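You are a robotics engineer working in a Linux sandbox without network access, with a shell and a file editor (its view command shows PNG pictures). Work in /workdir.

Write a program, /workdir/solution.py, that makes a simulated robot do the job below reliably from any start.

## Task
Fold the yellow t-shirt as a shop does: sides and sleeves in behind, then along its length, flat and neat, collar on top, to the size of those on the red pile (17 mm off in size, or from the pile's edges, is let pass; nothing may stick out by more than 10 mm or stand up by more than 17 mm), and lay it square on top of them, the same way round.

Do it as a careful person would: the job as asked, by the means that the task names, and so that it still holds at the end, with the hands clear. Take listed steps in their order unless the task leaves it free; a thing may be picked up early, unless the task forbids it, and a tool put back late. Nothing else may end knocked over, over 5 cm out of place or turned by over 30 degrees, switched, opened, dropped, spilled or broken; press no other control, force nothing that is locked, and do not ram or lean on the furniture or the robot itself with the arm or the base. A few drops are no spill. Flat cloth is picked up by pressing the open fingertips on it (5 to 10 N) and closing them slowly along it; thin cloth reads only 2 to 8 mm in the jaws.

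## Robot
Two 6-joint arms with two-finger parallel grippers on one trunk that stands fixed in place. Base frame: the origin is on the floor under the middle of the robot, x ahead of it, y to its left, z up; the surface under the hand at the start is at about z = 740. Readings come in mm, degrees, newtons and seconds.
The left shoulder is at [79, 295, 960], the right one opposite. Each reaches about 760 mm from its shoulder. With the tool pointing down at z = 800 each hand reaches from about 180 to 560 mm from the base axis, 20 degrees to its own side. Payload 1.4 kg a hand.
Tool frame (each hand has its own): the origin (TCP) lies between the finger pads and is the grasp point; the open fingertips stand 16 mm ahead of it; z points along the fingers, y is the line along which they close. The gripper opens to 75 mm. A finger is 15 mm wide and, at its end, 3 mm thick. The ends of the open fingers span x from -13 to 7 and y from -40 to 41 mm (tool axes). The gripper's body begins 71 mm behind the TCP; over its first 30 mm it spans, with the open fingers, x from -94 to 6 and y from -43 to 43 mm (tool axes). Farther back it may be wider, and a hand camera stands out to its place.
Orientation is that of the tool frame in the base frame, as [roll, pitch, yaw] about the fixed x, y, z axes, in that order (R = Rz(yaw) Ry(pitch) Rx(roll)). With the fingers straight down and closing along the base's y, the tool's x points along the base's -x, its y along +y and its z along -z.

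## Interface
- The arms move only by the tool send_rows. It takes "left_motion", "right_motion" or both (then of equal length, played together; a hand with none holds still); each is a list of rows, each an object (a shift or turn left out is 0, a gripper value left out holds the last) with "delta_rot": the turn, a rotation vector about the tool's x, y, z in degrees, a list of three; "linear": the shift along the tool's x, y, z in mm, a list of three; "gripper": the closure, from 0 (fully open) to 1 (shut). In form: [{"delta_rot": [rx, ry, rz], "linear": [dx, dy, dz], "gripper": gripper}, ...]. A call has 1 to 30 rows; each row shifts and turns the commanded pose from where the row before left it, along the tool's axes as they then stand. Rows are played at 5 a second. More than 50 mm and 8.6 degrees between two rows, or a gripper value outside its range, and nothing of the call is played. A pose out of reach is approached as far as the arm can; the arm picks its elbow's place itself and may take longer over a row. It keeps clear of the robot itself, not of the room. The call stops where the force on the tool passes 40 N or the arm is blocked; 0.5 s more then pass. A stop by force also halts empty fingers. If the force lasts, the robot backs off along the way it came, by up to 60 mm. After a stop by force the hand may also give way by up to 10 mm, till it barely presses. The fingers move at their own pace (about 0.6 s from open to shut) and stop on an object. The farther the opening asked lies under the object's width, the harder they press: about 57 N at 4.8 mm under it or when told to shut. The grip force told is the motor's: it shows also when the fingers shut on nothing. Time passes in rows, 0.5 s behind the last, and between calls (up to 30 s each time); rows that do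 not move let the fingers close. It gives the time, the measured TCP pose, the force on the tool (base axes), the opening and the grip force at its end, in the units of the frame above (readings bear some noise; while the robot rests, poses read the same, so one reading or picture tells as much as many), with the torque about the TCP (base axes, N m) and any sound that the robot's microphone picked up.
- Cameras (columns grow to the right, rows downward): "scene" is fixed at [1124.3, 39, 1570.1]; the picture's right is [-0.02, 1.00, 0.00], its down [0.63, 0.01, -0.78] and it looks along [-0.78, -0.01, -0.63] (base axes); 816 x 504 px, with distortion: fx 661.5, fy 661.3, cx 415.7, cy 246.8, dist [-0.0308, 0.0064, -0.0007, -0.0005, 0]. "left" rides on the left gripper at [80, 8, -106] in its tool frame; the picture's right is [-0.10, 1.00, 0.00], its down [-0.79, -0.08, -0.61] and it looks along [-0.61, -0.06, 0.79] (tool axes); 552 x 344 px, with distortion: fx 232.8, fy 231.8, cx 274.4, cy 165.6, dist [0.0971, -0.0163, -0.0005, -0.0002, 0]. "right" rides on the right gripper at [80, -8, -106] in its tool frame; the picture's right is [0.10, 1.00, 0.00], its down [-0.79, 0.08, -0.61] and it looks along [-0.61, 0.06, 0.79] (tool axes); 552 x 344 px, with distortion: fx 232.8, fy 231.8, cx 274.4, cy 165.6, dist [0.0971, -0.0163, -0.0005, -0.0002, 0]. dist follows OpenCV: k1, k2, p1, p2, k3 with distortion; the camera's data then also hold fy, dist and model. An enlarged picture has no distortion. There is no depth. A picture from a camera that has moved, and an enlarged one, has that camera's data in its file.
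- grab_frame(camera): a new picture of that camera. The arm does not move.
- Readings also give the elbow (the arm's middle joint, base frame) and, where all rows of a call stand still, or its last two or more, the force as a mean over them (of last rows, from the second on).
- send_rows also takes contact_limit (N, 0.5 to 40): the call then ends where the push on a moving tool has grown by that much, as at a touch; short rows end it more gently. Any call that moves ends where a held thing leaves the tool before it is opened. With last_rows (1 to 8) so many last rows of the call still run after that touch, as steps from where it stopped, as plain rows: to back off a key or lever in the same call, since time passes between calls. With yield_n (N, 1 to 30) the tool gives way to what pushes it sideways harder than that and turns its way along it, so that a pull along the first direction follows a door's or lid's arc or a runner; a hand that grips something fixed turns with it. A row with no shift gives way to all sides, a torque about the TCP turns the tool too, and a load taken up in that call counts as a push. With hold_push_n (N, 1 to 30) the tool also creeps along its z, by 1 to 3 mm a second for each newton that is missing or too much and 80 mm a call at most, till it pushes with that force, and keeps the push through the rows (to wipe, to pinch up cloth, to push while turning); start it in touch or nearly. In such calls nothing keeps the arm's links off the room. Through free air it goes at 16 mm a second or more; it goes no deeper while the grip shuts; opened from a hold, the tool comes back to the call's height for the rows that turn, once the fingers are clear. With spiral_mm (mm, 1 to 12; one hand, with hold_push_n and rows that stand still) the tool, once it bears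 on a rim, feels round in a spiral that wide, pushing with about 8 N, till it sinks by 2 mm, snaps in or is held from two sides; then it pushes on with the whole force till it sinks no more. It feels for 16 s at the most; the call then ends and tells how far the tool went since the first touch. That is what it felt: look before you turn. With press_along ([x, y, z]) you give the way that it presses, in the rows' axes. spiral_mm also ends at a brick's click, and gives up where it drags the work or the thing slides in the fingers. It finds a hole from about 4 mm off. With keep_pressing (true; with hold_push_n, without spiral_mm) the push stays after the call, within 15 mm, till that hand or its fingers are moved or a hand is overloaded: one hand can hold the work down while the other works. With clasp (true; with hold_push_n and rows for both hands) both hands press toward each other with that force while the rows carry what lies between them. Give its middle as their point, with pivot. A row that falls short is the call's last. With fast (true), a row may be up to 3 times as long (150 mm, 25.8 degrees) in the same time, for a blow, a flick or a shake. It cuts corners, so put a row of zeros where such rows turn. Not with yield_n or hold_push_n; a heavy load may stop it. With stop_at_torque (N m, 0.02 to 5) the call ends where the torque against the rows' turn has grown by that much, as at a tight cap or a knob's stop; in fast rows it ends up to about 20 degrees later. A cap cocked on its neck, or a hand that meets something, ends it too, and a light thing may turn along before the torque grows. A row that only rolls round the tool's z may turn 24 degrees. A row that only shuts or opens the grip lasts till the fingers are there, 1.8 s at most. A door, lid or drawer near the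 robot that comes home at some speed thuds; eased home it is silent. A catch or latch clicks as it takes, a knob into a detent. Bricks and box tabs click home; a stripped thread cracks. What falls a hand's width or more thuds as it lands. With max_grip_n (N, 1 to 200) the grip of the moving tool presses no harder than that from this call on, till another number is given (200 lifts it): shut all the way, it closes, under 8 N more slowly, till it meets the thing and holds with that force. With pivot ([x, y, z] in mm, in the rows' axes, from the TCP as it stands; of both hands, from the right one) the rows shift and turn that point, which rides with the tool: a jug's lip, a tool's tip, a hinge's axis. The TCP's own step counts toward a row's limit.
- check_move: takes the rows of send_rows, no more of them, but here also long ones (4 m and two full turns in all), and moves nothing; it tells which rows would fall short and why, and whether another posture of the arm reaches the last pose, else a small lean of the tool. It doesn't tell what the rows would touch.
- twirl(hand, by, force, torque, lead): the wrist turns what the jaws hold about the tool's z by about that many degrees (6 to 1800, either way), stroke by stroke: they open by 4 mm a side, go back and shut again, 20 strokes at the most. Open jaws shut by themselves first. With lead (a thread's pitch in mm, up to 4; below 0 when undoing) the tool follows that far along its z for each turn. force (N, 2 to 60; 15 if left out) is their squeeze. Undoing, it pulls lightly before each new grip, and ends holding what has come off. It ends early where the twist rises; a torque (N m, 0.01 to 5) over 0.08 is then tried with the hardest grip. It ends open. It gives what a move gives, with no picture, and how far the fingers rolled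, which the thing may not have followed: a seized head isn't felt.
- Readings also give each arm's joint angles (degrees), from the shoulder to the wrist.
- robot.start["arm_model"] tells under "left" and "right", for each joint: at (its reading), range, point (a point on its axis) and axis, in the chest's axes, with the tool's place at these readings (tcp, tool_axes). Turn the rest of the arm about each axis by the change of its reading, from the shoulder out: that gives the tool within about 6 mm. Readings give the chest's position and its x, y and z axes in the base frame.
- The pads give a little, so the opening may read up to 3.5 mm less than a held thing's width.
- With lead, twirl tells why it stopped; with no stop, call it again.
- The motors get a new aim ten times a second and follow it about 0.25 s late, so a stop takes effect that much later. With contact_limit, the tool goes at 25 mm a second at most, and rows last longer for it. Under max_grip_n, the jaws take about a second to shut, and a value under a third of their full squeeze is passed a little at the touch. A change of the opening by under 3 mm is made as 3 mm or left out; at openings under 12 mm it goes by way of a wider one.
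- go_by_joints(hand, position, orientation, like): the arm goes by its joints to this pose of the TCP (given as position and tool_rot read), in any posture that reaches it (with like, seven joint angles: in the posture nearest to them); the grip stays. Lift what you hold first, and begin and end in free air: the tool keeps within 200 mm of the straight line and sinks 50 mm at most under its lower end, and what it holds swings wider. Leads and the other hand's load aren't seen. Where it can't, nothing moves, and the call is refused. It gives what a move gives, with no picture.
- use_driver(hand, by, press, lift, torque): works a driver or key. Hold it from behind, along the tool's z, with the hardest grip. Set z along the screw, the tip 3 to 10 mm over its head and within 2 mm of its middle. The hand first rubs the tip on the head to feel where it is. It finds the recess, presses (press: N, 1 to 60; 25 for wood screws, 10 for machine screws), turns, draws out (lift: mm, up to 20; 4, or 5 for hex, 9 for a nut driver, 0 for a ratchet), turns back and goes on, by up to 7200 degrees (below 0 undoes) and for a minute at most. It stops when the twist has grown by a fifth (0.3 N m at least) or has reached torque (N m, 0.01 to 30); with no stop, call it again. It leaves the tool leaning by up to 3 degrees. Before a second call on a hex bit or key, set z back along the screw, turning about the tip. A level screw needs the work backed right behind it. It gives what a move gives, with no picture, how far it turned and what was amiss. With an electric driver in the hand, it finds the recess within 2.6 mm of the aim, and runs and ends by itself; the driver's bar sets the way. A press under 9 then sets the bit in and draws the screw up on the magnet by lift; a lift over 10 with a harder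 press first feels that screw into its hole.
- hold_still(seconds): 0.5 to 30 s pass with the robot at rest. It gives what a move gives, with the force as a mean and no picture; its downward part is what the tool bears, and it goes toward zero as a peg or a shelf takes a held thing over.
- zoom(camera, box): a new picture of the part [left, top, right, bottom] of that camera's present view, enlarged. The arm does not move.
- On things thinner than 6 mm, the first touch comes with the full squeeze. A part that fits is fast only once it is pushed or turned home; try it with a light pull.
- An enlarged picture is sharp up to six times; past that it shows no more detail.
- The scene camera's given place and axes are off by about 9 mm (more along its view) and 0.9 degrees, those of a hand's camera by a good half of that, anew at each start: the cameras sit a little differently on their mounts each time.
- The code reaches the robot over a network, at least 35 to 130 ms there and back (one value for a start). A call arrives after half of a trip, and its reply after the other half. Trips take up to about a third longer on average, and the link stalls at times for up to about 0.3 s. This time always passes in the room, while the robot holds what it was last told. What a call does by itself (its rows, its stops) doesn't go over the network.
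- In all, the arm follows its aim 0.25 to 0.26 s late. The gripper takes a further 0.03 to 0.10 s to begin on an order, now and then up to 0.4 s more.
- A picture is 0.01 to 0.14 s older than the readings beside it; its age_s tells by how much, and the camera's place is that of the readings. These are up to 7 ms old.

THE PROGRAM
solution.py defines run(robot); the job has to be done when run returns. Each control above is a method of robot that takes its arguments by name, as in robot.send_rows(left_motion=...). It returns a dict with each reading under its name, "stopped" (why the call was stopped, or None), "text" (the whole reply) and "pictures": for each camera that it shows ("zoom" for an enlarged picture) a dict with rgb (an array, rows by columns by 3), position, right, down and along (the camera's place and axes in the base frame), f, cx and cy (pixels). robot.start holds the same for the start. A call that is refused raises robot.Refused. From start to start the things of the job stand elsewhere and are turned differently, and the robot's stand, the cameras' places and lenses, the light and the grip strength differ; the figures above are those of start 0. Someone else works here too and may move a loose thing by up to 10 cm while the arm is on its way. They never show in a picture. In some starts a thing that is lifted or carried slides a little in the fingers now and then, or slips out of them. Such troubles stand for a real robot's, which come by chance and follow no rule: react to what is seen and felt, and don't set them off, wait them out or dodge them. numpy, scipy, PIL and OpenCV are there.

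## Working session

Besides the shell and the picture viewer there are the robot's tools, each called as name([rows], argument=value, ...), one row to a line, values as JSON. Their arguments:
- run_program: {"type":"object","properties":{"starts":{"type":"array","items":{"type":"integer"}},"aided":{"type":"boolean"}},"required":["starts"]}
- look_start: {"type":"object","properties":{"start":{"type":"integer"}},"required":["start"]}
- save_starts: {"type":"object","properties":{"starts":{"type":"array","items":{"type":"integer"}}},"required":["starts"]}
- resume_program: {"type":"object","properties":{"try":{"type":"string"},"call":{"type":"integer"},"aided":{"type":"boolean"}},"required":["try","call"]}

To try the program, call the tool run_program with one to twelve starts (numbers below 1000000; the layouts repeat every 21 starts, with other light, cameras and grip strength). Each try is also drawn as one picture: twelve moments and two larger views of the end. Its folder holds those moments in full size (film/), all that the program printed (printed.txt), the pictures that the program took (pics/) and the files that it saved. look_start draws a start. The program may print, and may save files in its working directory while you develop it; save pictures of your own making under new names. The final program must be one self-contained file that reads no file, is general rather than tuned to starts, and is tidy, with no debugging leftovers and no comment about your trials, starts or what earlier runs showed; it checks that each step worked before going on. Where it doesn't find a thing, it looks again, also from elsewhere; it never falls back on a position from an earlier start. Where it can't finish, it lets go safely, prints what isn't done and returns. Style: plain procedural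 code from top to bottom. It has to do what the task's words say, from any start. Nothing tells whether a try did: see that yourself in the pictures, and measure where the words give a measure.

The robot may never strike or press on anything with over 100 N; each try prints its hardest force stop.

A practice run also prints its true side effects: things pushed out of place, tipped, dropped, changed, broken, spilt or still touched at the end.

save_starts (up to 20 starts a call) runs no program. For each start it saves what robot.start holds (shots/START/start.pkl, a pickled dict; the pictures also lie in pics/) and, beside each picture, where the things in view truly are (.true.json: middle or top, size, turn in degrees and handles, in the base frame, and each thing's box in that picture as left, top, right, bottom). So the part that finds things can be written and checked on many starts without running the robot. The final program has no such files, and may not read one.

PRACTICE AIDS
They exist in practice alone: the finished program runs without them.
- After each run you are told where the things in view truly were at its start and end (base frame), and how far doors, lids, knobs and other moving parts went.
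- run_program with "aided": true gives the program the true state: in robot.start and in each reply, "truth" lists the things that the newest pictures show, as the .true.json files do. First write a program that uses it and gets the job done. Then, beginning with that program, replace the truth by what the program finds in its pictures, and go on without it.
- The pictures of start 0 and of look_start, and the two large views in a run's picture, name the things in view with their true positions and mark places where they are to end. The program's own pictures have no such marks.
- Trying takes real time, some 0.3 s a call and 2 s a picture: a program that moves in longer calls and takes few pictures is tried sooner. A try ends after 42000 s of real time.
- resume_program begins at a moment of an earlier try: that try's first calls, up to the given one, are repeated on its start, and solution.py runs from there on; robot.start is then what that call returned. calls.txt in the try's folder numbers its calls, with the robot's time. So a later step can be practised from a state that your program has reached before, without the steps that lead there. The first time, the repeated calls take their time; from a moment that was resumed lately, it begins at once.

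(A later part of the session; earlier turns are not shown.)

```bash
cd /workdir/dev; cat parts/p6_pile.py; for s in 111 115; do echo == $s; grep -n -A40 "MOVE length" ../runs/033_start$s/printed.txt | cut -c1-260 | grep -v "^.*-\(left\|right\|time\|chest\)" | head -70; done
```

```text
# ---------------------------------------------------------------- onto the pile

HIGHEST = PILE_HEIGHT / 2 + 17                           # above the pile, for any part of the pack
BITE = 9.0                                               # a pinch so near the pack's edge takes all its layers
ALL_LAYERS = 4.4                                         # the least opening at which the jaws hold them all
# Places on the pack's rim by which it can be nudged, in halves of its size.
NUDGE_GRIPS = np.array([[-1, y] for y in (-0.75, -0.4, 0, 0.4, 0.75)] + [[x, y] for x in (-0.5, -0.1, 0.35) for y in (-1, 1)])


def find_pack(bot, pose, level):
    """Look at the folded shirt, which should lie on a level near a pose; gives it with its pose and its size."""
    seen = find_shirt(bot, to_table(pose, corners_of(bot.pile.size + 40)), level + 12 - bot.table_z)
    pack = whole_thickness(bot, seen, 1, level)
    pose, size = measure_folded(pack, pose[2])
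    dev_folded(bot, pack, pose, size)  #DEV
    if (size - bot.pile.size > [28, 19]).any() or (size - bot.pile.size < [-45, -22]).any():
        raise Spoilt("the shirt is not folded to the pile's size")
    return pack, pose, size


def tow_grips(bot, poses):
    """Where packs at these poses have to be pinched, in their own frame, so that they follow straight to the pile."""
    ahead, aside = from_table(bot.pile.pose, poses[:, :2]).T
    return np.c_[-5 - 60 * ahead / np.maximum(np.abs(aside), 1), -np.sign(aside) * (bot.pile.size[1] / 2 - BITE)]


def tow_cost(bot, poses):
    """Roughly how hard it is to draw packs at these poses onto the pile. They should lie beside it, a little ahead."""
    grips = tow_grips(bot, poses)
    starts, ends = moved(poses, grips[:, :1], grips[:, 1:])[:, :2], to_table(bot.pile.pose, grips)
    reach = np.min([ease(pinching_room(bot, hand, starts, poses[:, 2] + 90) + 15, 735 - length(ends - bot.arms[hand].root[:2]))
                    for hand in HANDS], 0)
    gap = np.abs(from_table(bot.pile.pose, poses[:, :2])[:, 1]) - bot.pile.size[1]
    return reach + ((grips[:, 0] + 40) / 20) ** 2 + ((gap - 55) / 50) ** 2 + (wrap(poses[:, 2] - bot.pile.pose[2]) / 5) ** 2


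def plan_tow(bot, pose, grip, dip):
    """The move by which a hand draws the pack up onto the pile, with the pinched side lifted clear of the pile's edge.

    The outer finger dips to the table to get under the lowest layer. The pack creeps after the hand, which is allowed for.
    """
    start, end = to_table(pose, grip), to_table(bot.pile.pose, grip - [1, 7 * np.sign(grip[1])])
    total = max(length(end - start), 170)
    gone = np.r_[0, 0, np.linspace(15, total - 50, 6), total - np.array([31, 19, 7, 0])]
    heights = np.r_[-PILE_HEIGHT, -17, np.interp(gone[2:-4], [15, 55, 110, total - 50], [12, 42, 72, 85]), 81, 64, 42, 14]
    track = at_height(start + np.outer(gone / total, end - start), bot.pile.top + heights)
    turns = wrap(bot.pile.pose[2] - pose[2]) * gone / total
    move = easiest(plan_move(bot, {hand: track}, {hand: pose[2] + 90 * np.sign(grip[1])}, turns, (12, 8), dip=dip) for hand in HANDS)
    move.kind, move.opening, move.force, move.follows, move.trim, move.grip = "tow", 54.0, 9.0, np.eye(2), onto_marks, grip
    move.strain += 0.7 * tow_cost(bot, pose[None])[0]
    return move


def tow_onto_pile(bot, pose):
    """Bring the pack, which lies near this pose, beside the pile and then onto it; gives where on it it was pinched."""
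    find_pile(bot)
    misses = 0
    for _ in range(8):
        pack, pose, size = find_pack(bot, pose, bot.table_z)
        pose = moved(pose, max(bot.pile.size[0] - size[0], 0) / 2)       # a collar that is turned up falls back on the way

        def plan_at(at):
            grip = grips_near(pack, pose, tow_grips(bot, at[None]) * [1, 1.3], BITE + 4 + 3 * misses)[0]
            move = plan_tow(bot, at, grip, 13 + 4 * misses)
            move.thinnest = max(ALL_LAYERS - 0.25 * misses ** 2, THINNEST)
            return move

        move, goal = try_move(bot, pack, pose, (0, lambda poses: tow_cost(bot, poses), plan_at))
        if move:
            return move.grip
        misses, pose = misses + (move is False), goal
    raise Spoilt("the folded shirt is not on the pile")


def plan_nudge(bot, pack, pose, size):
    """The short pull at its rim that brings the pack most nearly square on the pile; None if none helps.

    Drawn at a grip, the pack turns as a trailer does, once the slack is taken up.
    """
    corners = corners_of(size)
    wanted = from_table(pose, to_table(bot.pile.pose, corners)) - corners
    pulls = np.mgrid[-70:71:2, -70:71:2].reshape(2, -1).T.astype(float)
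    options = []
    for grip, place in zip(grips_near(pack, pose, size / 2 * NUDGE_GRIPS, BITE), NUDGE_GRIPS):
        turns = (grip[0] * pulls[:, 1] - grip[1] * pulls[:, 0]) / (85 ** 2 + length(grip) ** 2)
        left = wanted - pulls[:, None] - turns[:, None, None] * ((corners - grip)[:, ::-1] * [-1, 1])
        errors = np.sqrt((left ** 2).sum(-1).mean(1)) + 1000 * (unit(pulls) @ unit(grip) < 0.2)
        options.append((errors.min(), grip, pulls[errors.argmin()], 0 if place[0] == -1 else 90))
    for error, grip, pull, across in sorted(options, key=lambda option: option[0]):
        if error < 0.8 * np.sqrt((wanted ** 2).sum(1).mean()) and off_pile(bot, to_table(pose, grip)) < -8:
            start, end = to_table(pose, [grip, grip + pull + 5 * unit(pull)])
            move = plan_draw(bot, [start], [end], bot.pile.top, pose[2] + across, wrap(bot.pile.pose[2] - pose[2]))
            move.kind, move.opening, move.trim, move.grip = "nudge", 46.0, onto_marks, grip
            dev_say("nudge", grip, pull, "left %.1f" % error, "strain %.1f" % move.strain)  #DEV
            if move.strain < 2 * EASY:
                return move


def heights_of(bot, pack, pose):
    """Points of the pack on the pile with their heights above it: where the pattern of the cloth agrees between the views."""
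    def blur(layers, width):
        return ndimage.gaussian_filter(layers, (0, width, width)[-layers.ndim:])

    grid = to_table(pose, np.moveaxis(np.mgrid[-130:131:2, -110:111:2], 0, -1))
    places = np.array([view.told[0] for view in pack.views])
    views = [view for i, view in enumerate(pack.views) if (length(places[:i] - places[i]) > 60).all()]
    lights = [np.log(view.rgb[..., :2].mean(-1, dtype=np.float32) + 4) for view in views]
    levels, agreement = np.arange(0, 71, 2.0), []
    for z in levels:
        points = at_height(grid, bot.pile.top + z).astype(np.float32)
        seen = np.array([seen_at(bot, view, view.masks, points)[..., 1] > 127 for view in views], np.float32)
        light = seen * [seen_at(bot, view, light, points) for view, light in zip(views, lights)]
        pattern = seen * (blur(light, 0.7) / (blur(seen, 0.7) + 1e-6) - blur(light, 3) / (blur(seen, 3) + 1e-6))
        pattern /= np.sqrt(blur(pattern ** 2, 5) + 1e-5)
        agreement.append(blur(pattern.sum(0) ** 2 - (pattern ** 2).sum(0), 5) / (blur(seen.sum(0) ** 2 - seen.sum(0), 5) + 0.5))
    heights = levels[np.argmax(agreement, 0)]
    rival = np.max(agreement, 0, where=np.abs(levels[:, None, None] - heights) > 15, initial=0)
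    sure = (np.max(agreement, 0) > np.maximum(rival + 0.12, 0.4)) & (map_value(pack.distance, grid) < -8)
    patches, _ = ndimage.label(sure & (ndimage.morphological_gradient(heights, 3) < 9))
    kept = (patches > 0) & (np.bincount(patches.ravel())[patches] > 400) & ~np.isin(patches, patches[heights > levels[-1] - 9])
    return at_height(grid[kept], heights[kept])


def pat(bot, place):
    """Press the half-open fingertips on the pack near a place, with both well inside its rim."""
    x, y = from_table(bot.pile.pose, place)
    jaws = 90 if bot.pile.size[0] / 2 - abs(x) < bot.pile.size[1] / 2 - abs(y) else 0
    inside = bot.pile.size / 2 - 20 - 15 * heading(jaws)
    tip = at_height(to_table(bot.pile.pose, np.clip([x, y], -inside, inside)), bot.pile.top + 4)
    options = []
    for hand, arm in bot.arms.items():
        tools = stance_tools(arm, tip, STANCES)
        q = joints_for(arm, tip + [0, 0, 1] * (np.abs(tools[:, 2, :2]) @ [7, 20])[:, None], tools)
        cost = (strain(bot, hand, q, arm_balls(bot.arms[OTHER[hand]], PARKED)) + 3 * (1 + tools[:, 2, 2]) + 12 * tools[:, 2, 1] ** 2
                + (wrap(bearing(tools[..., 1]) - bot.pile.pose[2] - jaws, 180) / 25) ** 2)
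        options.append((cost.min(), hand, q[cost.argmin()]))
    cost, hand, q = min(options, key=lambda option: option[0])
    ways = cost < 3 * EASY and come_down(bot, {hand: [q]}, (45, 12), 40)
    dev_say("PAT", from_table(bot.pile.pose, place), hand, "cost %.1f" % cost, "lean %.0f" % np.degrees(np.arccos(-tip_pose(bot.arms[hand], q)[1][2, 2])))  #DEV
    if ways:
        play(bot, {hand: ways[hand] + [q] + [pushing(bot.arms[hand], q, [0, 0, -force]) for force in (3, 6, 6)]}, speed=200)
        regain_aim(bot)
        play(bot, backed_off(bot, {hand: joints_now(bot, hand)}, (1, 40, 110)), speed=np.array([200, 200, 400]))


def places_to_pat(points, pinched):
    """The highest few of these points of the pack, where they stand up, and those of the pinched places that aren't near them."""
    points, places = points[points[:, 2] > HIGHEST - 6], []
    while len(points) and len(places) < 3:
        top = points[points[:, 2] >= points[:, 2].max() - 2, :2]
        places.append(top[length(top - top.mean(0)).argmin()])
        points = points[length(points[:, :2] - places[-1]) > 50]
    for place in pinched:
        if all(length(place - other) > 35 for other in places):
            places.append(place)
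    return places


def off_corners(bot, pose, size):
    """How far the corners of a pack lie from those of the pile, at the most along or across it."""
    return np.abs(from_table(bot.pile.pose, to_table(pose, corners_of(size))) - corners_of(bot.pile.size)).max()


def faults_of(bot, pack, pose, size, points):
    """By how much the pack on the pile, of whose top these points are known, goes beyond each limit; below 0 within it."""
    corners = from_table(bot.pile.pose, to_table(pose, corners_of(size)))  #DEV
    red = np.all([colour_map(bot, pack.views, 2, z) for z in (bot.table_z + 5, bot.pile.top)], 0) & (pack.distance > 22)
    collar = shows_front(bot, pack, moved(pose, size[0] / 2 - 4), bot.pile.top + 15, True)
    dev_verdict(bot, pack, pose, size, points, corners, red)  #DEV
    return {"it is not of the pile's size": np.abs(size - bot.pile.size - [6, 2]).max() - 14,
            "it is not square on the pile": max(off_corners(bot, pose, size) - 17, red.sum() / 50 - 8),
            "cloth sticks out": 1.5 * (off_box(from_table(pose, pack.outline), -size / 2, size / 2).max() - 10),
            "cloth stands up": np.sort(np.r_[np.zeros(20), points[:, 2]])[-20] - HIGHEST - 3,
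            "the collar is not on top": -np.inf if collar else np.inf}


def tidy_on_pile(bot, grip):
    """Nudge the pack till it lies square on the pile, and pat it flat, also at this grip; gives its faults as they then are."""
    pinched, nudges, pats = [grip, *mirrored([bot.pile.size[0] / 2 - 15, 64])], 0, 0
    while True:
        pack, pose, size = find_pack(bot, bot.pile.pose, bot.pile.top)
        off = np.abs(from_table(bot.pile.pose, to_table(pose, corners_of(size))) - corners_of(size)).max()
        dev_say("ON PILE", from_table(bot.pile.pose, pose[:2]), "turn %.1f" % wrap(pose[2] - bot.pile.pose[2]), "size", size, "off %.1f" % off)  #DEV
        move = off > 7 and off_corners(bot, pose, size) > 13 and nudges < 6 and plan_nudge(bot, pack, pose, size)
        if move:
            carry_out(bot, move)
            pinched, nudges = [move.grip] + pinched, nudges + 1
            continue
        points = heights_of(bot, pack, pose)
        dev_heights(bot, pose, points)  #DEV
        places = places_to_pat(points if pats < 2 else points[:0], [to_table(pose, grip) for grip in pinched])
        if not places:
            return faults_of(bot, pack, pose, size, points)
        for place in places:
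            pat(bot, place)
        pinched, pats = [], pats + 1
== 111
236:MOVE length strain 2.2 cost 0.0  right [302.  152.  743.3]->[653.  -51.9 768. ] jaws [159.9 157.8] lean [28.  48.4] left [368. 258. 743.]->[712.4  58.  768. ] jaws [149.9 131.2] lean [25. 60.] 
237-  #230 send_rows t=345.1 real=13/5716 L [373.3, 265.6, 875.2] F[2.0, -0.5, 0.9] w32.5 R [300.0, 145.9, 884.7] F[-4.8, -5.8, -0.4] w32.2 
238-  #231 send_rows t=347.9 real=96/5812 L [378.5, 266.3, 757.7] F[-1.4, -1.6, 11.6] w3.5 R [299.8, 145.5, 761.8] F[-0.9, -2.3, 7.1] w2.4 
239-   got right [-0.3 -5.  -2.2] w2.4 left [8.7 0.5 2.9] w3.5 
240-  #232 send_rows t=351.6 real=193/6005 L [699.9, 70.6, 780.1] F[-8.6, 2.3, 3.9] w2.4 R [639.5, -58.9, 786.1] F[-5.6, -1.9, 1.3] w1.8 
241-   laid right [-8.7 -1.   2.5] w1.8 left [-1.4  7.4 -0.1] w2.4 
242-   trim {'right': array([ 5.3, -2.1, -2.5]), 'left': array([ 0. , -1.1,  0.1])} {'right': array([-5.3,  2.1,  2.5]), 'left': array([-0. ,  1.1, -0.1])}
243-  #234 send_rows t=352.4 real=31/6041 L [700.9, 70.3, 782.3] F[-3.2, 0.7, 1.1] w2.4 R [647.2, -60.6, 786.1] F[-3.0, -1.1, 0.9] w1.8 
244-   trim {'right': array([-2.6, -0.4, -2.6]), 'left': array([-1. , -0.8, -2.1])} {'right': array([2.6, 0.4, 2.6]), 'left': array([1. , 0.8, 2.1])}
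245-   trimmed {'right': array([2.6, 0.4, 2.6]), 'left': array([1. , 0.8, 2.1])}
246-  #235 send_rows t=354.6 real=75/6115 L [723.0, 55.8, 917.9] F[3.7, -1.0, -0.5] w31.5 R [648.2, -106.6, 920.2] F[4.5, 2.0, 1.2] w31.5 
247-  #236 send_rows t=357.9 real=24/6139 L [246.4, 88.9, 1118.4] F[1.4, -1.9, 0.4] w74.5 R [422.4, -149.4, 1183.9] F[3.7, 0.2, 3.3] w74.9 
248-  #240 send_rows t=361.7 real=11/6156 L [245.9, 88.6, 1118.1] F[0.7, -0.1, 0.7] w74.5 R [474.0, -265.6, 1205.0] F[-4.9, -0.7, -5.6] w74.9 
249-PILE [ 402.6 -260.3    3.9] [224.  185.5] [([405.0, -262.0, 771.0], -87.0)]
250-  #243 send_rows t=367.6 real=17/6178 L [532.6, 136.8, 1197.0] F[-5.4, 2.3, -5.1] w74.5 R [461.9, -97.8, 1082.5] F[1.4, 0.2, 1.8] w74.9 
251-  #247 send_rows t=372.2 real=15/6198 L [465.1, 99.6, 1078.0] F[2.8, -0.9, 2.5] w74.5 R [578.8, -152.0, 1120.4] F[-7.7, -1.1, -5.8] w74.9 
252-LOOK #249 after length t=103min area 40712 views 5 {'centre': [605.0, 46.0, 755.0], 'top_z': 797.0} 
253-FOLDED [625.3  26.6 336. ] [235.1 200.8] out 11.3 in -37.6 ('neck', array([87.5, 14.2]))
254-try at [625.3  26.6 336. ] handicap 0 strain 22.9 rough 32.3
255-make way [625.3  26.6 336. ] -> [536.4  -2.4   3.9] share 1 totals [1.6 1.7 1.9 2.1 2.4 2.3 3.2]
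256-MOVE slide strain 0.6 cost 0.3 [536.4  -2.4 363.9] left [611.8  12.7 748. ]->[531.  -20.9 747.2] jaws [66.  93.9] lean [35.  27.5] 
257-  #250 send_rows t=378.8 real=19/6223 L [587.5, 24.4, 885.2] F[-7.7, 5.3, -2.2] w74.5 R [201.0, -500.8, 1082.9] F[1.3, -0.9, 2.5] w74.9 
258-  #251 send_rows t=381.4 real=85/6308 L [527.6, -25.4, 767.4] F[6.0, -1.8, 4.1] w74.5 R [201.1, -500.8, 1082.9] F[0.4, -0.4, 0.6] w74.9 
259-   slid left [ 1.5 -0.1  1.4] w74.5 
260-  #253 send_rows t=382.8 real=57/6370 L [512.9, -22.3, 878.5] F[0.1, -0.9, -2.3] w74.5 R [200.9, -500.8, 1082.8] F[0.9, -0.9, 0.7] w74.9 
261-  #254 send_rows t=386.0 real=13/6383 L [399.9, 117.9, 1108.1] F[3.3, -0.8, 1.0] w74.5 R [467.8, -124.2, 1174.8] F[-4.1, -3.9, -7.0] w74.9 
262-  #258 send_rows t=390.5 real=11/6400 L [504.9, 80.7, 1145.0] F[2.4, 0.0, 1.3] w74.5 R [463.3, -97.6, 1082.8] F[6.0, 0.6, 3.6] w74.9 
263-LOOK #260 after slide t=107min area 40448 views 5 {'centre': [519.0, 7.0, 754.0], 'top_z': 795.0} 
264-FOLDED [541.4  -2.8 360.6] [231. 202.] out 10.9 in -33.8 ('neck', array([88.8, 14.9]))
265-try at [541.4  -2.8 360.6] handicap 0 strain 0.6 rough 0.6
266-MOVE tow strain 0.6 cost 0.0  right [502.  -94.  742.4]->[ 367.  -346.6  796. ] jaws [90.6 95.7] lean [23.7 15. ] 
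267-  #261 send_rows t=395.9 real=16/6421 L [202.7, 502.5, 1082.2] F[-0.3, -1.6, -3.4] w53.5 R [499.3, -97.6, 884.6] F[-3.4, -2.0, 0.2] w53.9 
268-  #262 send_rows t=398.8 real=91/6513 L [202.6, 502.4, 1082.1] F[0.4, 1.7, 0.5] w53.5 R [494.6, -111.6, 757.2] F[-1.9, -2.6, 10.1] w1.8 
269-   missed right [ -6.8 -16.   -2.5] w1.8 
== 115
195:MOVE length strain 2.3 cost 0.0  right [ 306.  -154.   741.3]->[686.5 -30.6 768. ] jaws [-162.  -174.3] lean [10.  48.4] left [270.  -34.  744.9]->[645.2  87.7 768. ] jaws [ 8.  -1.6] lean [44.  48.4] 
196-  #192 send_rows t=281.6 real=16/4900 L [255.6, -2.2, 889.3] F[-0.8, -0.7, -1.2] w32.3 R [307.5, -147.8, 877.5] F[0.1, -1.1, 0.8] w32.1 
197-  #193 send_rows t=284.9 real=158/5058 L [257.2, -27.0, 766.7] F[-1.3, 1.6, 8.4] w1.8 R [313.7, -143.2, 759.9] F[-0.3, 1.1, 7.7] w4.0 
198-   got right [9.1 4.5 1. ] w4.0 left [-0.5  7.6 -1.7] w1.8 
199-  #194 send_rows t=288.6 real=244/5302 L [624.5, 102.6, 784.9] F[-5.2, 1.6, 1.8] w1.8 R [672.6, -33.1, 791.1] F[-8.9, -3.8, 2.0] w3.5 
200-   laid right [-6.4  0.6  0.3] w3.5 left [-6.8  9.1 -2.8] w1.8 
201-   trim {'right': array([ 0.2, -1.1, -0.3]), 'left': array([ 3.5, -2.3,  2.8])} {'right': array([-0.2,  1.1,  0.3]), 'left': array([-3.5,  2.3, -2.8])}
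202-   trimmed {'right': array([-0.2,  1.1,  0.3]), 'left': array([-3.5,  2.3, -2.8])}
203-  #196 send_rows t=290.9 real=133/5445 L [658.6, 109.9, 924.5] F[-1.7, 0.0, -2.2] w31.7 R [673.8, -55.9, 932.6] F[5.4, 2.1, 0.2] w32.6 
204-  #197 send_rows t=295.0 real=40/5486 L [252.9, 85.5, 1127.8] F[0.5, 0.1, -0.6] w75.0 R [288.1, -338.2, 1107.9] F[0.4, -2.0, 2.5] w75.0 
205-  #201 send_rows t=299.6 real=14/5505 L [252.9, 85.5, 1127.6] F[1.6, 0.8, 0.4] w75.0 R [400.1, -277.1, 1212.8] F[2.5, 0.0, 2.7] w75.0 
206-  #204 send_rows t=302.0 real=6/5515 L [252.8, 85.4, 1127.6] F[0.5, -0.3, -0.8] w75.0 R [391.0, -350.1, 1104.4] F[2.2, 1.9, 3.0] w75.0 
207-PILE [ 398.2 -307.3   13.9] [222.9 186.8] [([399.0, -309.0, 771.0], -76.0), ([397.0, -300.0, 750.0], -78.0)]
208-  #207 send_rows t=307.7 real=17/5537 L [470.8, 174.1, 1226.2] F[-2.7, 0.9, -4.6] w75.0 R [464.7, -96.6, 1083.5] F[-7.1, 1.2, -3.5] w75.0 
209-  #211 send_rows t=312.5 real=15/5557 L [535.8, 132.3, 1204.7] F[-0.4, -1.4, 1.3] w75.0 R [535.0, -129.2, 1196.4] F[3.1, 1.4, 2.6] w75.0 
210-LOOK #213 after length t=93min area 41528 views 5 {'centre': [591.0, 11.0, 755.0], 'top_z': 780.0} 
211-FOLDED [604.6  14.9  20.6] [233.2 188.8] out 3.2 in -14.8 ('neck', array([107. ,  -9.2]))
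212-try at [604.6  14.9  20.6] handicap 0 strain 3.0 rough 4.0
213-MOVE tow strain 3.0 cost 0.0  right [564.  -86.  742.4]->[ 343.4 -396.2  796. ] jaws [110.6 100.9] lean [23.7  0. ] 
214-  #214 send_rows t=317.9 real=17/5578 L [212.1, 509.9, 1091.9] F[-1.2, -0.1, -1.8] w53.9 R [565.1, -85.9, 885.5] F[-3.2, -1.0, -0.4] w53.9 
215-  #215 send_rows t=320.9 real=102/5680 L [211.7, 510.0, 1091.9] F[-0.5, 0.2, 0.2] w53.9 R [565.7, -89.6, 760.8] F[2.8, -0.2, 9.9] w4.4 
216-   missed right [ 1.5 -2.5 -3.5] w4.4 
229-  #217 send_rows t=322.8 real=91/5779 L [211.7, 510.0, 1091.9] F[0.0, 1.1, 0.0] w53.9 R [537.3, -101.1, 860.2] F[-4.8, -2.5, -1.6] w32.3 
230-  #218 send_rows t=326.2 real=14/5793 L [473.1, 167.3, 1224.0] F[-3.8, 3.4, -5.5] w75.0 R [508.5, -76.1, 1151.9] F[-1.0, -1.8, -3.4] w74.6 
231-  #222 send_rows t=328.6 real=6/5806 L [509.5, 76.2, 1154.5] F[2.5, -0.6, 1.8] w75.0 R [536.7, -127.7, 1200.2] F[-5.7, -3.1, -6.4] w74.6 
232-LOOK #224 after tow missed t=97min area 41108 views 5 {'centre': [582.0, -1.0, 754.0], 'top_z': 779.0} 
233-FOLDED [593.6   2.5  18.5] [231.4 189.4] out 2.8 in -14.6 ('neck', array([106.2, -11.8]))
234-try at [593.6   2.5  18.5] handicap 0 strain 2.2 rough 2.8
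235-MOVE tow strain 2.2 cost 0.0  right [560.  -88.  742.4]->[ 354.8 -388.2  796. ] jaws [108.5 103. ] lean [26.   0.3] 
```

```bash
cd /workdir/dev; cat parts/p3_hands.py
```

```text
# ---------------------------------------------------------------- where the hands can work

UNFIT = 100.0                                            # the strain of a posture that can't be taken
EASY = 6.5                                               # the most strain for a move that has to be exact


def off_box(points, low, high):
    """Distance from points to a box, below 0 inside."""
    outside = np.maximum(low - points, points - high)
    return length(np.maximum(outside, 0)) + np.minimum(outside.max(-1), 0)


def off_pile(bot, points):
    return off_box(from_table(bot.pile.pose, points), -bot.pile.size / 2, bot.pile.size / 2)


def off_platform(points):
    return off_box(points, PLATFORM[0, :2], PLATFORM[1, :2])


def lying_room(bot, points):
    """How far points lie inside the part of the table that is free and can be seen."""
    return np.minimum(np.minimum(table_room(bot, points) + 10, off_pile(bot, points) - 10), off_platform(points) + 20)


def pinching_room(bot, hand, points, jaws=None):
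    """How far points lie inside the part of the table where a hand can pinch, with its jaws near a bearing if one is given."""
    way = points - bot.arms[hand].root[:2]
    reach = 662 if jaws is None else 545 + 1.3 * np.minimum(np.abs(wrap(bearing(way) - jaws, 180)) + 25, 90)
    return np.min([reach - length(way), off_platform(points) - 40, table_room(bot, points) - 20, off_pile(bot, points) - 35], 0)


def laying_room(bot, hand, points):
    """How far points lie inside the part of the table where a hand can put cloth down."""
    radius = length(points - bot.arms[hand].root[:2])
    return np.min([720 - radius, off_platform(points) - 40, off_pile(bot, points) - 35], 0)


def lifting_room(bot, hand, tips):
    return np.minimum(765 - length(tips - bot.arms[hand].root), length(tips[..., :2] - bot.arms[hand].root[:2]) - 190)


def pair_room(bot, places):
    """Roughly the room between the arms with their hands at these places, by hand; below 0 where they meet or cross."""
    if len(places) < 2:
        return np.array([np.inf])
    rooms = []
    for hand in HANDS:
        root = bot.arms[hand].root[:2]
        way, other = places[hand] - root, places[OTHER[hand]] - root
        along = np.clip((other * way).sum(-1) / length(way) ** 2, 0, 1)[..., None]
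        behind = SIDE[hand] * wrap(bearing(other) - bearing(way)) > 0
        rooms.append(np.where(behind, -1, 1) * length(other - along * way))
    return np.where(np.maximum(*rooms) > 0, np.abs(rooms).min(0), -50) - 115


def ease(*rooms):
    """One figure for several margins, each given for a few points: the less, the easier."""
    return sum((np.exp(-np.maximum(room, 0) / 25) + np.maximum(-room, 0) / 4).sum(tuple(range(1, room.ndim))) for room in rooms)


def pinching_cost(bot, hands, poses, grips, jaws):
    """How hard it is for one hand to pinch, or for two at once; the grips and the bearing of the jaws are given in the frame of each pose."""
    places = dict(zip(hands, np.moveaxis(placed(poses, grips), 1, 0)))
    return ease(pair_room(bot, places),
                *(pinching_room(bot, hand, places[hand], None if jaws is None else poses[:, 2] + jaws) for hand in places))


def all_poses(bot):
    """Places on the table near the arms, each with every bearing, that of the pile among them."""
    poses = np.mgrid[0:860:20, -840:841:20, 0:360:7.5].reshape(3, -1).T + [0, 0, bot.pile.pose[2] % 7.5]
    return poses[(table_room(bot, poses[:, :2]) > 0) & (np.max([laying_room(bot, hand, poses[:, :2]) for hand in HANDS], 0) > -20)]


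def best_few(poses, cost, count):
    """Indices of the cheapest poses that differ clearly from each other."""
    chosen = []
    for i in np.argsort(cost)[:100 * count]:
        if (length(poses[chosen, :2] - poses[i, :2]) + 3 * np.abs(wrap(poses[chosen, 2] - poses[i, 2])) > 45).all():
            chosen.append(i)
    return chosen[:count]


# ---------------------------------------------------------------- postures for a move

THINNEST = 0.8                                           # the least opening at which the jaws hold cloth
PINCH_LEANS = np.array([-35.0, -25, -15, 0, 10, 20, 28, 35, 40, 44])
# Ways to hold a hand that carries cloth: its lean away from the shoulder, its lean sideways and its roll.
STANCES = np.array(list(itertools.product(range(-30, 121, 15), range(-60, 61, 20), range(-120, 121, 15))), float)


def crowding(gap):
    return 3 * np.exp(-np.maximum(gap, 0) / 15) + (gap < 7) * (UNFIT - gap / 3)


def strain(bot, hand, q, others=None):
    """How ill postures suit an arm, by the room left to its joints and around its links."""
    arm = bot.arms[hand]
    balls = arm_balls(arm, q)
    gap = room_around(balls, np.where(off_pile(bot, balls[..., :2]) < BALL_RADII, bot.pile.top, bot.table_z))
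    if others is not None:
        gap = np.minimum(gap, room_between(balls, others) - 16)
    room = joint_room(arm, q)
    return 3 * np.exp(-np.maximum(room, 0) / 7) + (room < 2) * (UNFIT - room) + crowding(gap)


def touching_postures(bot, hand, places, jaws, leans, tilt=(0, 0, 0)):
    """Postures with both fingertips on a level at these places, the jaws along these bearings; or tilted from there by a rotation vector."""
    tips = places + 7 * np.abs(np.sin(np.radians(leans)))[..., None] * [0, 0, 1]
    q = joints_for(bot.arms[hand], tips, twist(tilt) @ pointing_down(jaws + 90, leans))
    return q, 0.5 * (leans / 40) ** 2 + 0.3 * (q[..., 5] / 90) ** 2


def stance_tools(arm, tips, stances):
    lean, sideways, roll = np.moveaxis(stances, -1, 0)
    return turn(2, bearing(tips - arm.root)) @ (turn(1, 180 - lean) @ turn(0, sideways) @ turn(2, roll))


def turn_about_vertical(tools, first):
    m = tools @ first.T
    return np.degrees(np.arctan2(m[..., 1, 0] - m[..., 0, 1], m[..., 0, 0] + m[..., 1, 1]))


def plan_hand(bot, hand, tips, jaws, turns, slack, dip, others):
    """Postures that pinch at the first of these places of the tip and go through the rest, and how far they miss what is wanted.

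    The jaws should close along the bearing `jaws`, and then turn by `turns`. The two figures in `slack` tell
    by how many degrees each may be missed. At the pinch the jaws dip toward that bearing by `dip` degrees.
    Near the table the fingers should point down.
    """
    arm = bot.arms[hand]
    heights = tips[:, 2] - tips[[0, -1], 2].max()
    slacks = slack[1] * (1 + np.maximum(heights, 0) / 150)
    miss, leans = (x.ravel() for x in np.meshgrid(np.arange(0, 360, 10.0), PINCH_LEANS))
    q, cost = touching_postures(bot, hand, tips[0], jaws + miss, leans, np.r_[dip * heading(jaws + 90), 0])
    rolls = q[:, 5:] + SIDE[hand] * (turns - wrap(bearing(tips - arm.root) - bearing(tips[0] - arm.root)))
    misses = (wrap(miss, 180) / slack[0]) ** 2
    best = np.argmin(cost + misses + strain(bot, hand, q, None if others is None else others[0])
                     + (np.maximum(np.abs(rolls) - 100, 0) / slacks).max(1) ** 2)
    start, first = q[best], tip_pose(arm, q[best])[1]

    tips, others = tips[1:], None if others is None else others[1:]
    tools = stance_tools(arm, tips[:, None], STANCES)
    q = joints_for(arm, tips[:, None], tools)
    costs = (strain(bot, hand, q, None if others is None else others[:, None])
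             + tools[..., 2, 2] * (0.4 + 2.5 * np.exp(-np.maximum(heights[1:, None], 0) / 60))
             + (wrap(turn_about_vertical(tools, first) - turns[1:, None]) / slacks[1:, None]) ** 2)
    kept = np.argsort(costs, 1)[:, :200]
    total, last, links = np.zeros(1), start[None], []
    for postures, cost, keep in zip(q, costs, kept):
        steps = total + (((postures[keep, None] - last) / 30) ** 2).sum(-1)
        links.append(steps.argmin(1))
        total, last = steps.min(1) + cost[keep], postures[keep]
    chosen = [total.argmin()]
    for link in links[:0:-1]:
        chosen.insert(0, link[chosen[0]])
    stances = STANCES[kept[np.arange(len(tips)), chosen]]
    rough, smooth = (joints_for(arm, tips, stance_tools(arm, tips, s))
                     for s in (stances, ndimage.gaussian_filter1d(stances, 0.8, axis=0, mode="nearest")))
    path = np.vstack([start, np.where(strain(bot, hand, smooth, others)[:, None] < UNFIT - 3, smooth, rough)])
    twisted = wrap(turn_about_vertical(tip_pose(arm, path[-1])[1], first) - turns[-1])
    return path, misses[best] + 0.5 * (twisted / slack[1]) ** 2


def plan_move(bot, tracks, jaws, turns, slack, combs=None, dip=0.0):
    """A move for one or two hands: each pinches at the start of its track, carries along it, opens and combs on.

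    `tracks`, `jaws` and `combs` are given by hand; see plan_hand for the rest.
    """
    tracks = {hand: np.vstack([track, track[-1] + np.outer([0.5, 1], combs[hand] if combs else np.zeros(3))])
              for hand, track in tracks.items()}
    count = len(next(iter(tracks.values())))
    turns = np.r_[turns, [turns[-1]] * 2]
    balls = {hand: None if hand in tracks else arm_balls(bot.arms[hand], np.tile(PARKED, (count, 1))) for hand in HANDS}
    paths, misses = {}, {}
    for hand in list(tracks) * len(tracks):
        paths[hand], misses[hand] = plan_hand(bot, hand, tracks[hand], jaws[hand], turns, slack, dip, balls[OTHER[hand]])
        balls[hand] = arm_balls(bot.arms[hand], paths[hand])
    total = sum(misses[hand] + strain(bot, hand, paths[hand], balls[OTHER[hand]]).max() for hand in paths)
    return SimpleNamespace(paths=paths, strain=total, opening=36.0, force=7.0, thinnest=THINNEST, speeds=220.0,
                           follows=np.zeros((2, 2)), trim=None, then=None, neck=None, face_up=None)


def easiest(moves):
    return min(moves, key=lambda move: move.strain)


def plan_draw(bot, starts, ends, level, jaws, swing):
    """The move that pinches the cloth's edge at one or two places on a level and draws it a short way, turning by `swing`."""
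    share, heights = np.array([0, 0, 0.3, 0.7, 1, 1]), np.array([0, 16, 24, 24, 18, 12])
    tracks = [at_height(start + share[:, None] * (end - start), level + heights) for start, end in zip(starts, ends)]
    move = easiest(plan_move(bot, dict(zip(hands, tracks)), dict.fromkeys(hands, jaws), swing * share, (20, 10)) for hands in (HANDS, HANDS[::-1]))
    move.follows, move.speeds = np.eye(2), 120.0
    return move


def shifted(bot, hand, q, shift):
    tip, tool = tip_pose(bot.arms[hand], q)
    return joints_for(bot.arms[hand], tip + shift, tool)


def backed_off(bot, postures, heights):
    """For each hand's posture the postures that raise it by these heights, drawn back along its fingers as far as the arms need."""
    options, costs, balls = {}, {}, {}
    share = np.linspace(0, 1, 5)[:, None, None]
    for hand in HANDS:
        options[hand], costs[hand] = PARKED[None, None], np.zeros(1)
        if hand in postures:
            fingers = tip_pose(bot.arms[hand], postures[hand])[1][:, 2]
            ways = (1 - share) * [0, 0, 1] + share * fingers / min(fingers[2], -0.6)
            options[hand] = shifted(bot, hand, postures[hand], np.array(heights, float)[:, None] * ways)
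            costs[hand] = strain(bot, hand, options[hand]).mean(1) + share.ravel()
        balls[hand] = arm_balls(bot.arms[hand], options[hand])
    total = costs["left"][:, None] + costs["right"] + crowding(room_between(balls["left"][:, None], balls["right"]) - 16).mean(-1)
    best = dict(zip(HANDS, np.unravel_index(total.argmin(), total.shape)))
    return {hand: list(options[hand][best[hand]]) for hand in postures}


# ---------------------------------------------------------------- pinching and carrying

def holding(bot, hand, thinnest=THINNEST):
    return thinnest < bot.reply[hand + "_gripper_width"] < 25


def come_down(bot, paths, heights, opening):
    """Bring the hands above the starts of their paths; a hand with none goes out of the way.

    Gives the postures at these heights through which they go on down, or None if they didn't get there.
    """
    ways = backed_off(bot, {hand: path[0] for hand, path in paths.items()}, (120, *heights))
    for _ in range(2):
        arrived = travel(bot, {hand: ways[hand][0] if hand in ways else PARKED for hand in HANDS}, opening)
        regain_aim(bot)
        if arrived:
            return {hand: way[1:] for hand, way in ways.items()}


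def pinch(bot, move):
    """Press the open fingertips on the cloth and close them slowly. Tells whether all hands hold cloth."""
    ways = come_down(bot, move.paths, (30, 4), move.opening)
    if not ways:
        return False
    for hand, path in move.paths.items():
        ways[hand] += [pushing(bot.arms[hand], path[0], [0, 0, -force]) for force in move.force + np.r_[-4, 0.15 * np.arange(-3, 4)]]
    return (play(bot, ways, [None] * 5 + [*between(move.opening, 13, 3), 0], np.r_[260, [130] * 9])
            and all(holding(bot, hand, move.thinnest) for hand in ways))


def let_go(bot, combs):
    """Open the fingers, comb on through the postures given for each hand, and lift the hands off the cloth."""
    regain_aim(bot)
    paths = {hand: [shifted(bot, hand, joints_aimed(bot, hand), [0, 0, z]) for z in (0.5, 0)] + list(comb) for hand, comb in combs.items()}
    lifts = backed_off(bot, {hand: path[-1] for hand, path in paths.items()}, (25, 75, 140))
    slow = max(len(path) for path in paths.values()) + 1
    play(bot, {hand: paths[hand] + lifts[hand] for hand in paths}, [32], np.r_[[140] * slow, 300, 450])


def onto_marks(bot, marks):
    """The shifts that bring the hands to their marks."""
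    return {hand: np.clip(mark - tip_now(bot, hand), -15, 15) for hand, mark in marks.items()}


def carry_out(bot, move):
    """Pinch, carry and let go. Tells whether the cloth stayed in the fingers all the way.

    Where a hand has pinched a little off its mark, its track ends off by the matrix `move.follows` times as much.
    Before the hands let go, `move.trim(bot, marks)`, if given, tells how they still have to shift.
    """
    dev_move(bot, move)  #DEV
    if not pinch(bot, move):
        dev_note(bot, "missed", move)  #DEV
        let_go(bot, {hand: [] for hand in move.paths})
        return False
    dev_note(bot, "got", move)  #DEV
    paths = {}
    for hand, path in move.paths.items():
        off = (tip_now(bot, hand) - tip_pose(bot.arms[hand], path[0])[0])[:2]
        paths[hand] = shifted(bot, hand, path[1:], at_height(between(off, move.follows @ off, len(path) - 1), 0))
    marks = {hand: tip_pose(bot.arms[hand], path[-3])[0] for hand, path in paths.items()}
    done = (play(bot, {hand: path[:-2] for hand, path in paths.items()}, speed=move.speeds)
            and all(holding(bot, hand) for hand in paths))
    dev_note(bot, "laid" if done else "lost", move)  #DEV
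    if not done and any(holding(bot, hand) for hand in paths):
        regain_aim(bot)
        reached = sum(length(tip_pose(bot.arms[hand], path[:-3])[0] - tip_now(bot, hand)) for hand, path in paths.items()).argmin()
        play(bot, {hand: path[reached + 1:-2] for hand, path in paths.items()})
    for _ in range(2 if done and move.trim else 0):
        shifts = move.trim(bot, marks)
        dev_say("   trim", shifts, {h: tip_now(bot, h) - m for h, m in marks.items()})  #DEV
        trimmed = {hand: shifted(bot, hand, path[-3:], shifts[hand]) for hand, path in paths.items()}
        balls = [arm_balls(bot.arms[hand], trimmed.get(hand, PARKED)) for hand in HANDS]
        if max(length(shift) for shift in shifts.values()) < 6 or room_between(*balls).min() < 12:
            break
        paths = trimmed
        if not play(bot, {hand: path[:1] for hand, path in paths.items()}, speed=110):
            break
    dev_trimmed(bot, move, marks, done)  #DEV
    let_go(bot, {hand: path[-2:] if done else [] for hand, path in paths.items()})
    return done


# ---------------------------------------------------------------- sliding the shirt to where the arms can work

SLIDE_FORCE = 5.0


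def sliding_postures(bot, hand, track, angles):
    """A few ways, each with its strain, to keep the open fingertips on cloth that moves along a track and turns by these angles."""
    leans = np.arange(-35, 51, 2.5)
    jaws = np.arange(0, 360, 15.0)[:, None, None] + angles[:, None]
    q, cost = touching_postures(bot, hand, at_height(track[:, None], bot.table_z + 4), jaws, leans)
    cost = cost + strain(bot, hand, q)
    pick = np.round(ndimage.gaussian_filter1d(cost.argmin(2).astype(float), 0.8, axis=1, mode="nearest")).astype(int)
    q, cost = np.take_along_axis(q, pick[..., None, None], 2)[:, :, 0], np.take_along_axis(cost, pick[..., None], 2)[..., 0]
    cost = cost.max(1) + UNFIT * (np.abs(np.diff(q, axis=1)).max((1, 2)) > 60)
    return [(cost[i], q[i]) for i in np.argsort(cost)[:6]]


def buckling(cloth, area, points, left, right, ways):
    """The risk that cloth buckles when it is slid by pairs of these points, with its own points going these ways.

    Cloth that lies ahead of a fingertip is pushed, and an end that hangs beyond both of them is bent.
    """
    arms = cloth - points[:, None]
    pushed = np.maximum((arms * ways).sum(-1), 0) ** 2
    pushed = np.sqrt(np.where(length(arms)[left] < length(arms)[right], pushed[left], pushed[right]).mean(1))
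    moments = (arms[..., 0] * ways[:, 1] - arms[..., 1] * ways[:, 0]) * 6 * np.ptp(cloth[:, 0]) ** 2 / area
    front, back = (np.abs((moments * (end * arms[..., 0] > 0)).mean(1)) for end in (1, -1))
    bent = np.where(points[left, 0] > points[right, 0], np.maximum(front[left], back[right]), np.maximum(back[left], front[right]))
    return 4 * ((pushed / 60) ** 6 + (bent / 600) ** 2)


def places_to_press(bot, shirt, poses):
    """Choices of hands and of points in the shirt's frame by which it can be drawn through these poses, the cheapest first.

    A pack goes by one hand. Larger cloth needs two, unless it can trail behind one, which pulls off its middle to turn it.
    """
    cloth = from_table(poses[0], shirt.points[::223])
    middle = to_table(poses[-1], cloth.mean(0))
    if np.ptp(cloth, axis=0).max() < 300:
        return [((hand,), from_table(poses[-1], [middle + offset * unit(bot.arms[hand].root[:2] - middle)]), offset / 20)
                for offset in (0, 40) for hand in HANDS]
    points = np.mgrid[-450:450:22, -264:265:22].reshape(2, -1).T.astype(float)
    points = points[map_value(shirt.distance, to_table(poses[0], points)) < -46]
    tracks = np.moveaxis(placed(poses, points), 1, 0)
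    reach = {hand: 3 * ease(pinching_room(bot, hand, tracks) - 15) / len(poses) for hand in HANDS}
    left, right = (x.ravel() for x in np.indices((len(points),) * 2))
    cost = ((180 / (length(points[left] - points[right]) + 1)) ** 4 + reach["left"][left] + reach["right"][right]
            + 3 * ease(pair_room(bot, {"left": tracks[left], "right": tracks[right]}) - 15) / len(poses))
    left, right, cost = (x[np.argsort(cost)[:1200]] for x in (left, right, cost))
    way, area = length(to_table(poses[-1], cloth) - to_table(poses[0], cloth)).mean(), len(shirt.points) * CELL ** 2
    softness = min(area / 105000, 1) ** 4
    for before, after in (poses[:2], poses[-2:]):
        ways = unit(from_table(before, to_table(after, cloth)) - cloth)
        cost += softness * buckling(cloth, area, points, left, right, ways) * min(way / 120, 1) / 2
    choices = [(HANDS, points[[left[i], right[i]]], cost[i]) for i in np.argsort(cost)[[0, 3, 9, 20]]]
    swing, shift = poses[-1, 2] - poses[0, 2], from_table(poses[0], middle) - cloth.mean(0)
    ahead, aside = from_table(np.r_[cloth.mean(0), bearing(shift) - swing / 2], points).T
    aside += np.radians(swing) * length(cloth - cloth.mean(0)).mean() ** 2 / (length(shift) + 10)
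    for hand in HANDS:
        cost = 5 + (softness * swing / 10) ** 2 + (aside / 20) ** 2 + ((ahead.max() - ahead) / 50) ** 2 + reach[hand]
        choices.append(((hand,), points[[cost.argmin()]], cost.min()))
    return sorted(choices, key=lambda choice: choice[2])[:4]


def sketch_slide(bot, shirt, pose, goal, share):
    """The poses through which the shirt slides this share of the way to a goal, its middle going straight, and the places to press.

    It turns the way round that costs less; the cost comes first.
    """
    middle = from_table(pose, shirt.points.mean(0))
    first, swing = moved(pose, *middle), wrap(goal[2] - pose[2])
    sketches = [(np.inf, None, [])]
    for swing in [swing, swing - 360 * np.sign(swing)][:1 + (abs(swing) > 140)]:
        step = share * np.r_[to_table(goal, middle) - first[:2], swing]
        poses = moved(np.linspace(first, first + step, int(max(length(step[:2]) / 35, abs(step[2]) / 9, 2)) + 2), *-middle)
        rooms = lying_room(bot, placed(poses, from_table(pose, shirt.outline[::8]))).min(1)
        if rooms.min() > min(rooms[0], rooms[-1], 0) - 8:
            choices = places_to_press(bot, shirt, poses)
            sketches.append((choices[0][2], poses, choices))
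    return min(sketches, key=lambda sketch: sketch[0])


def plan_slide(bot, poses, choices):
    """The move that presses on the shirt by the best of these choices and slides it through these poses."""
    best = SimpleNamespace(cost=np.inf)
    for hands, points, extra in choices:
        tracks = np.moveaxis(placed(poses, points), 1, 0)
        for choice in itertools.product(*(sliding_postures(bot, hand, track, poses[:, 2]) for hand, track in zip(hands, tracks))):
            paths = {hand: q for hand, (_, q) in zip(hands, choice)}
            gap = room_between(*(arm_balls(bot.arms[hand], paths.get(hand, PARKED)) for hand in HANDS)).min()
            total = sum(cost for cost, _ in choice) + crowding(gap - 16)
            if total < 7 and total / 2 + extra < best.cost:
                best = SimpleNamespace(kind="slide", strain=total, cost=total / 2 + extra, paths=paths, goal=poses[-1], then=None)
        if best.cost < extra + 1.3:
            break
    return best


def slide(bot, move):
    """Press the open fingertips on the cloth and draw it along. Tells whether the hands got there."""
    dev_move(bot, move)  #DEV
    ways = come_down(bot, move.paths, (40, 12), FULL_OPENING)
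    if not ways:
        return False
    for hand, q in move.paths.items():
        ahead = unit(np.gradient(tip_pose(bot.arms[hand], q)[0] * [1, 1, 0], axis=0))
        ahead[0] = 0
        ways[hand] += [q[0], *pushing(bot.arms[hand], q, SLIDE_FORCE * (0.4 * ahead[:, None] - [0, 0, 1]))]
    done = play(bot, ways, speed=np.r_[260, 130, 130, 130, [200] * (len(q) - 1)])
    dev_note(bot, "slid", move)  #DEV
    regain_aim(bot)
    play(bot, backed_off(bot, {hand: joints_now(bot, hand) for hand in ways}, (1, 30, 110)), speed=np.array([200, 200, 400]))
    return done


def plan_way(bot, shirt, pose, cost_at, strain_at, present):
    """The slide toward a pose at which the next move is easy; None if there is none. One that goes only part of the way costs more.

    `cost_at` tells roughly how hard that move is at many poses, and `strain_at` exactly at one; `present` is its strain as things are.
    """
    middle = from_table(pose, shirt.points.mean(0))
    rim = cv2.approxPolyDP(cv2.convexHull(from_table(pose, shirt.outline).astype(np.float32)), 10, True)[:, 0]
    rim = np.vstack([rim, (rim + np.roll(rim, 1, 0)) / 2, (rim + middle) / 2])
    middles = all_poses(bot)
    goals = moved(middles, *-middle)
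    rooms = lying_room(bot, placed(goals, rim)).min(1)
    middles, goals, rooms = (x[rooms > -15] for x in (middles, goals, rooms))
    cost = (cost_at(goals) + ease(rooms) + length(middles[:, :2] - shirt.points.mean(0)) / 250
            + np.abs(wrap(goals[:, 2] - pose[2])) / 60
            + ease(np.max([715 - length(middles[:, :2] - bot.arms[hand].root[:2]) for hand in HANDS], 0)))
    chosen = np.union1d(best_few(middles, cost, 24), best_few(middles, cost + np.abs(wrap(goals[:, 2] - pose[2])) / 3, 8))
    goals, cost = goals[chosen], cost[chosen]
    chosen = np.argsort(cost + np.minimum([sketch_slide(bot, shirt, pose, goal, 1)[0] for goal in goals], 12))[:7]
    strains = np.array([strain_at(goal) for goal in goals[chosen]])
    fit = (strains < max(EASY - 2, strains.min() + 1)) & (strains < max(EASY - 2, present - 4))
    goals, cost = goals[chosen][fit], (cost[chosen] + strains / 4)[fit]
    for share in (1, 0.7, 0.45, 0.25):
        moves = [plan_slide(bot, *sketch_slide(bot, shirt, pose, goal, share)[1:]) for goal in goals]
        totals = cost + [move.cost for move in moves]
        if np.isfinite(totals).any():
            dev_say("make way", pose, "->", goals[totals.argmin()], "share", share, "totals", totals)  #DEV
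            move = moves[totals.argmin()]
            move.cost = max(move.cost, totals.min() - 7) + 8 * (1 - share) ** 0.5
            return move
    return None


def try_move(bot, shirt, pose, *ways):
    """Do the next move in the cheapest of these ways, or slide the shirt to where that is easier.

    Each way is a handicap, a function that prices the move roughly at many poses and one that plans it at a pose. Gives the move
    if it was done, False if it failed and None after a slide; and the pose at which the shirt is then to be looked for.
    """
    best, lowest = None, 6 * EASY
    for handicap, cost_at, plan_at in sorted(ways, key=lambda way: way[0]):
        if handicap < lowest:
            move = plan_at(pose)
            move.cost = 2 * max(move.strain - EASY, (cost_at(pose[None])[0] - EASY - 5) / 3, 0)
            dev_say("try at", pose, "handicap", handicap, "strain %.1f" % move.strain, "rough %.1f" % cost_at(pose[None])[0])  #DEV
            way = move.cost > 0 and plan_way(bot, shirt, pose, cost_at, lambda goal: plan_at(goal).strain, move.strain)
            move = way if way and way.cost < 6 + move.cost else move
            if handicap + move.cost < lowest:
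                best, lowest = move, handicap + move.cost
    if best is None:
        raise Spoilt("the shirt is not folded: the arms can't reach round it")
    if best.kind == "slide":
        slide(bot, best)
        return None, best.goal
    return carry_out(bot, best) and best, pose
```

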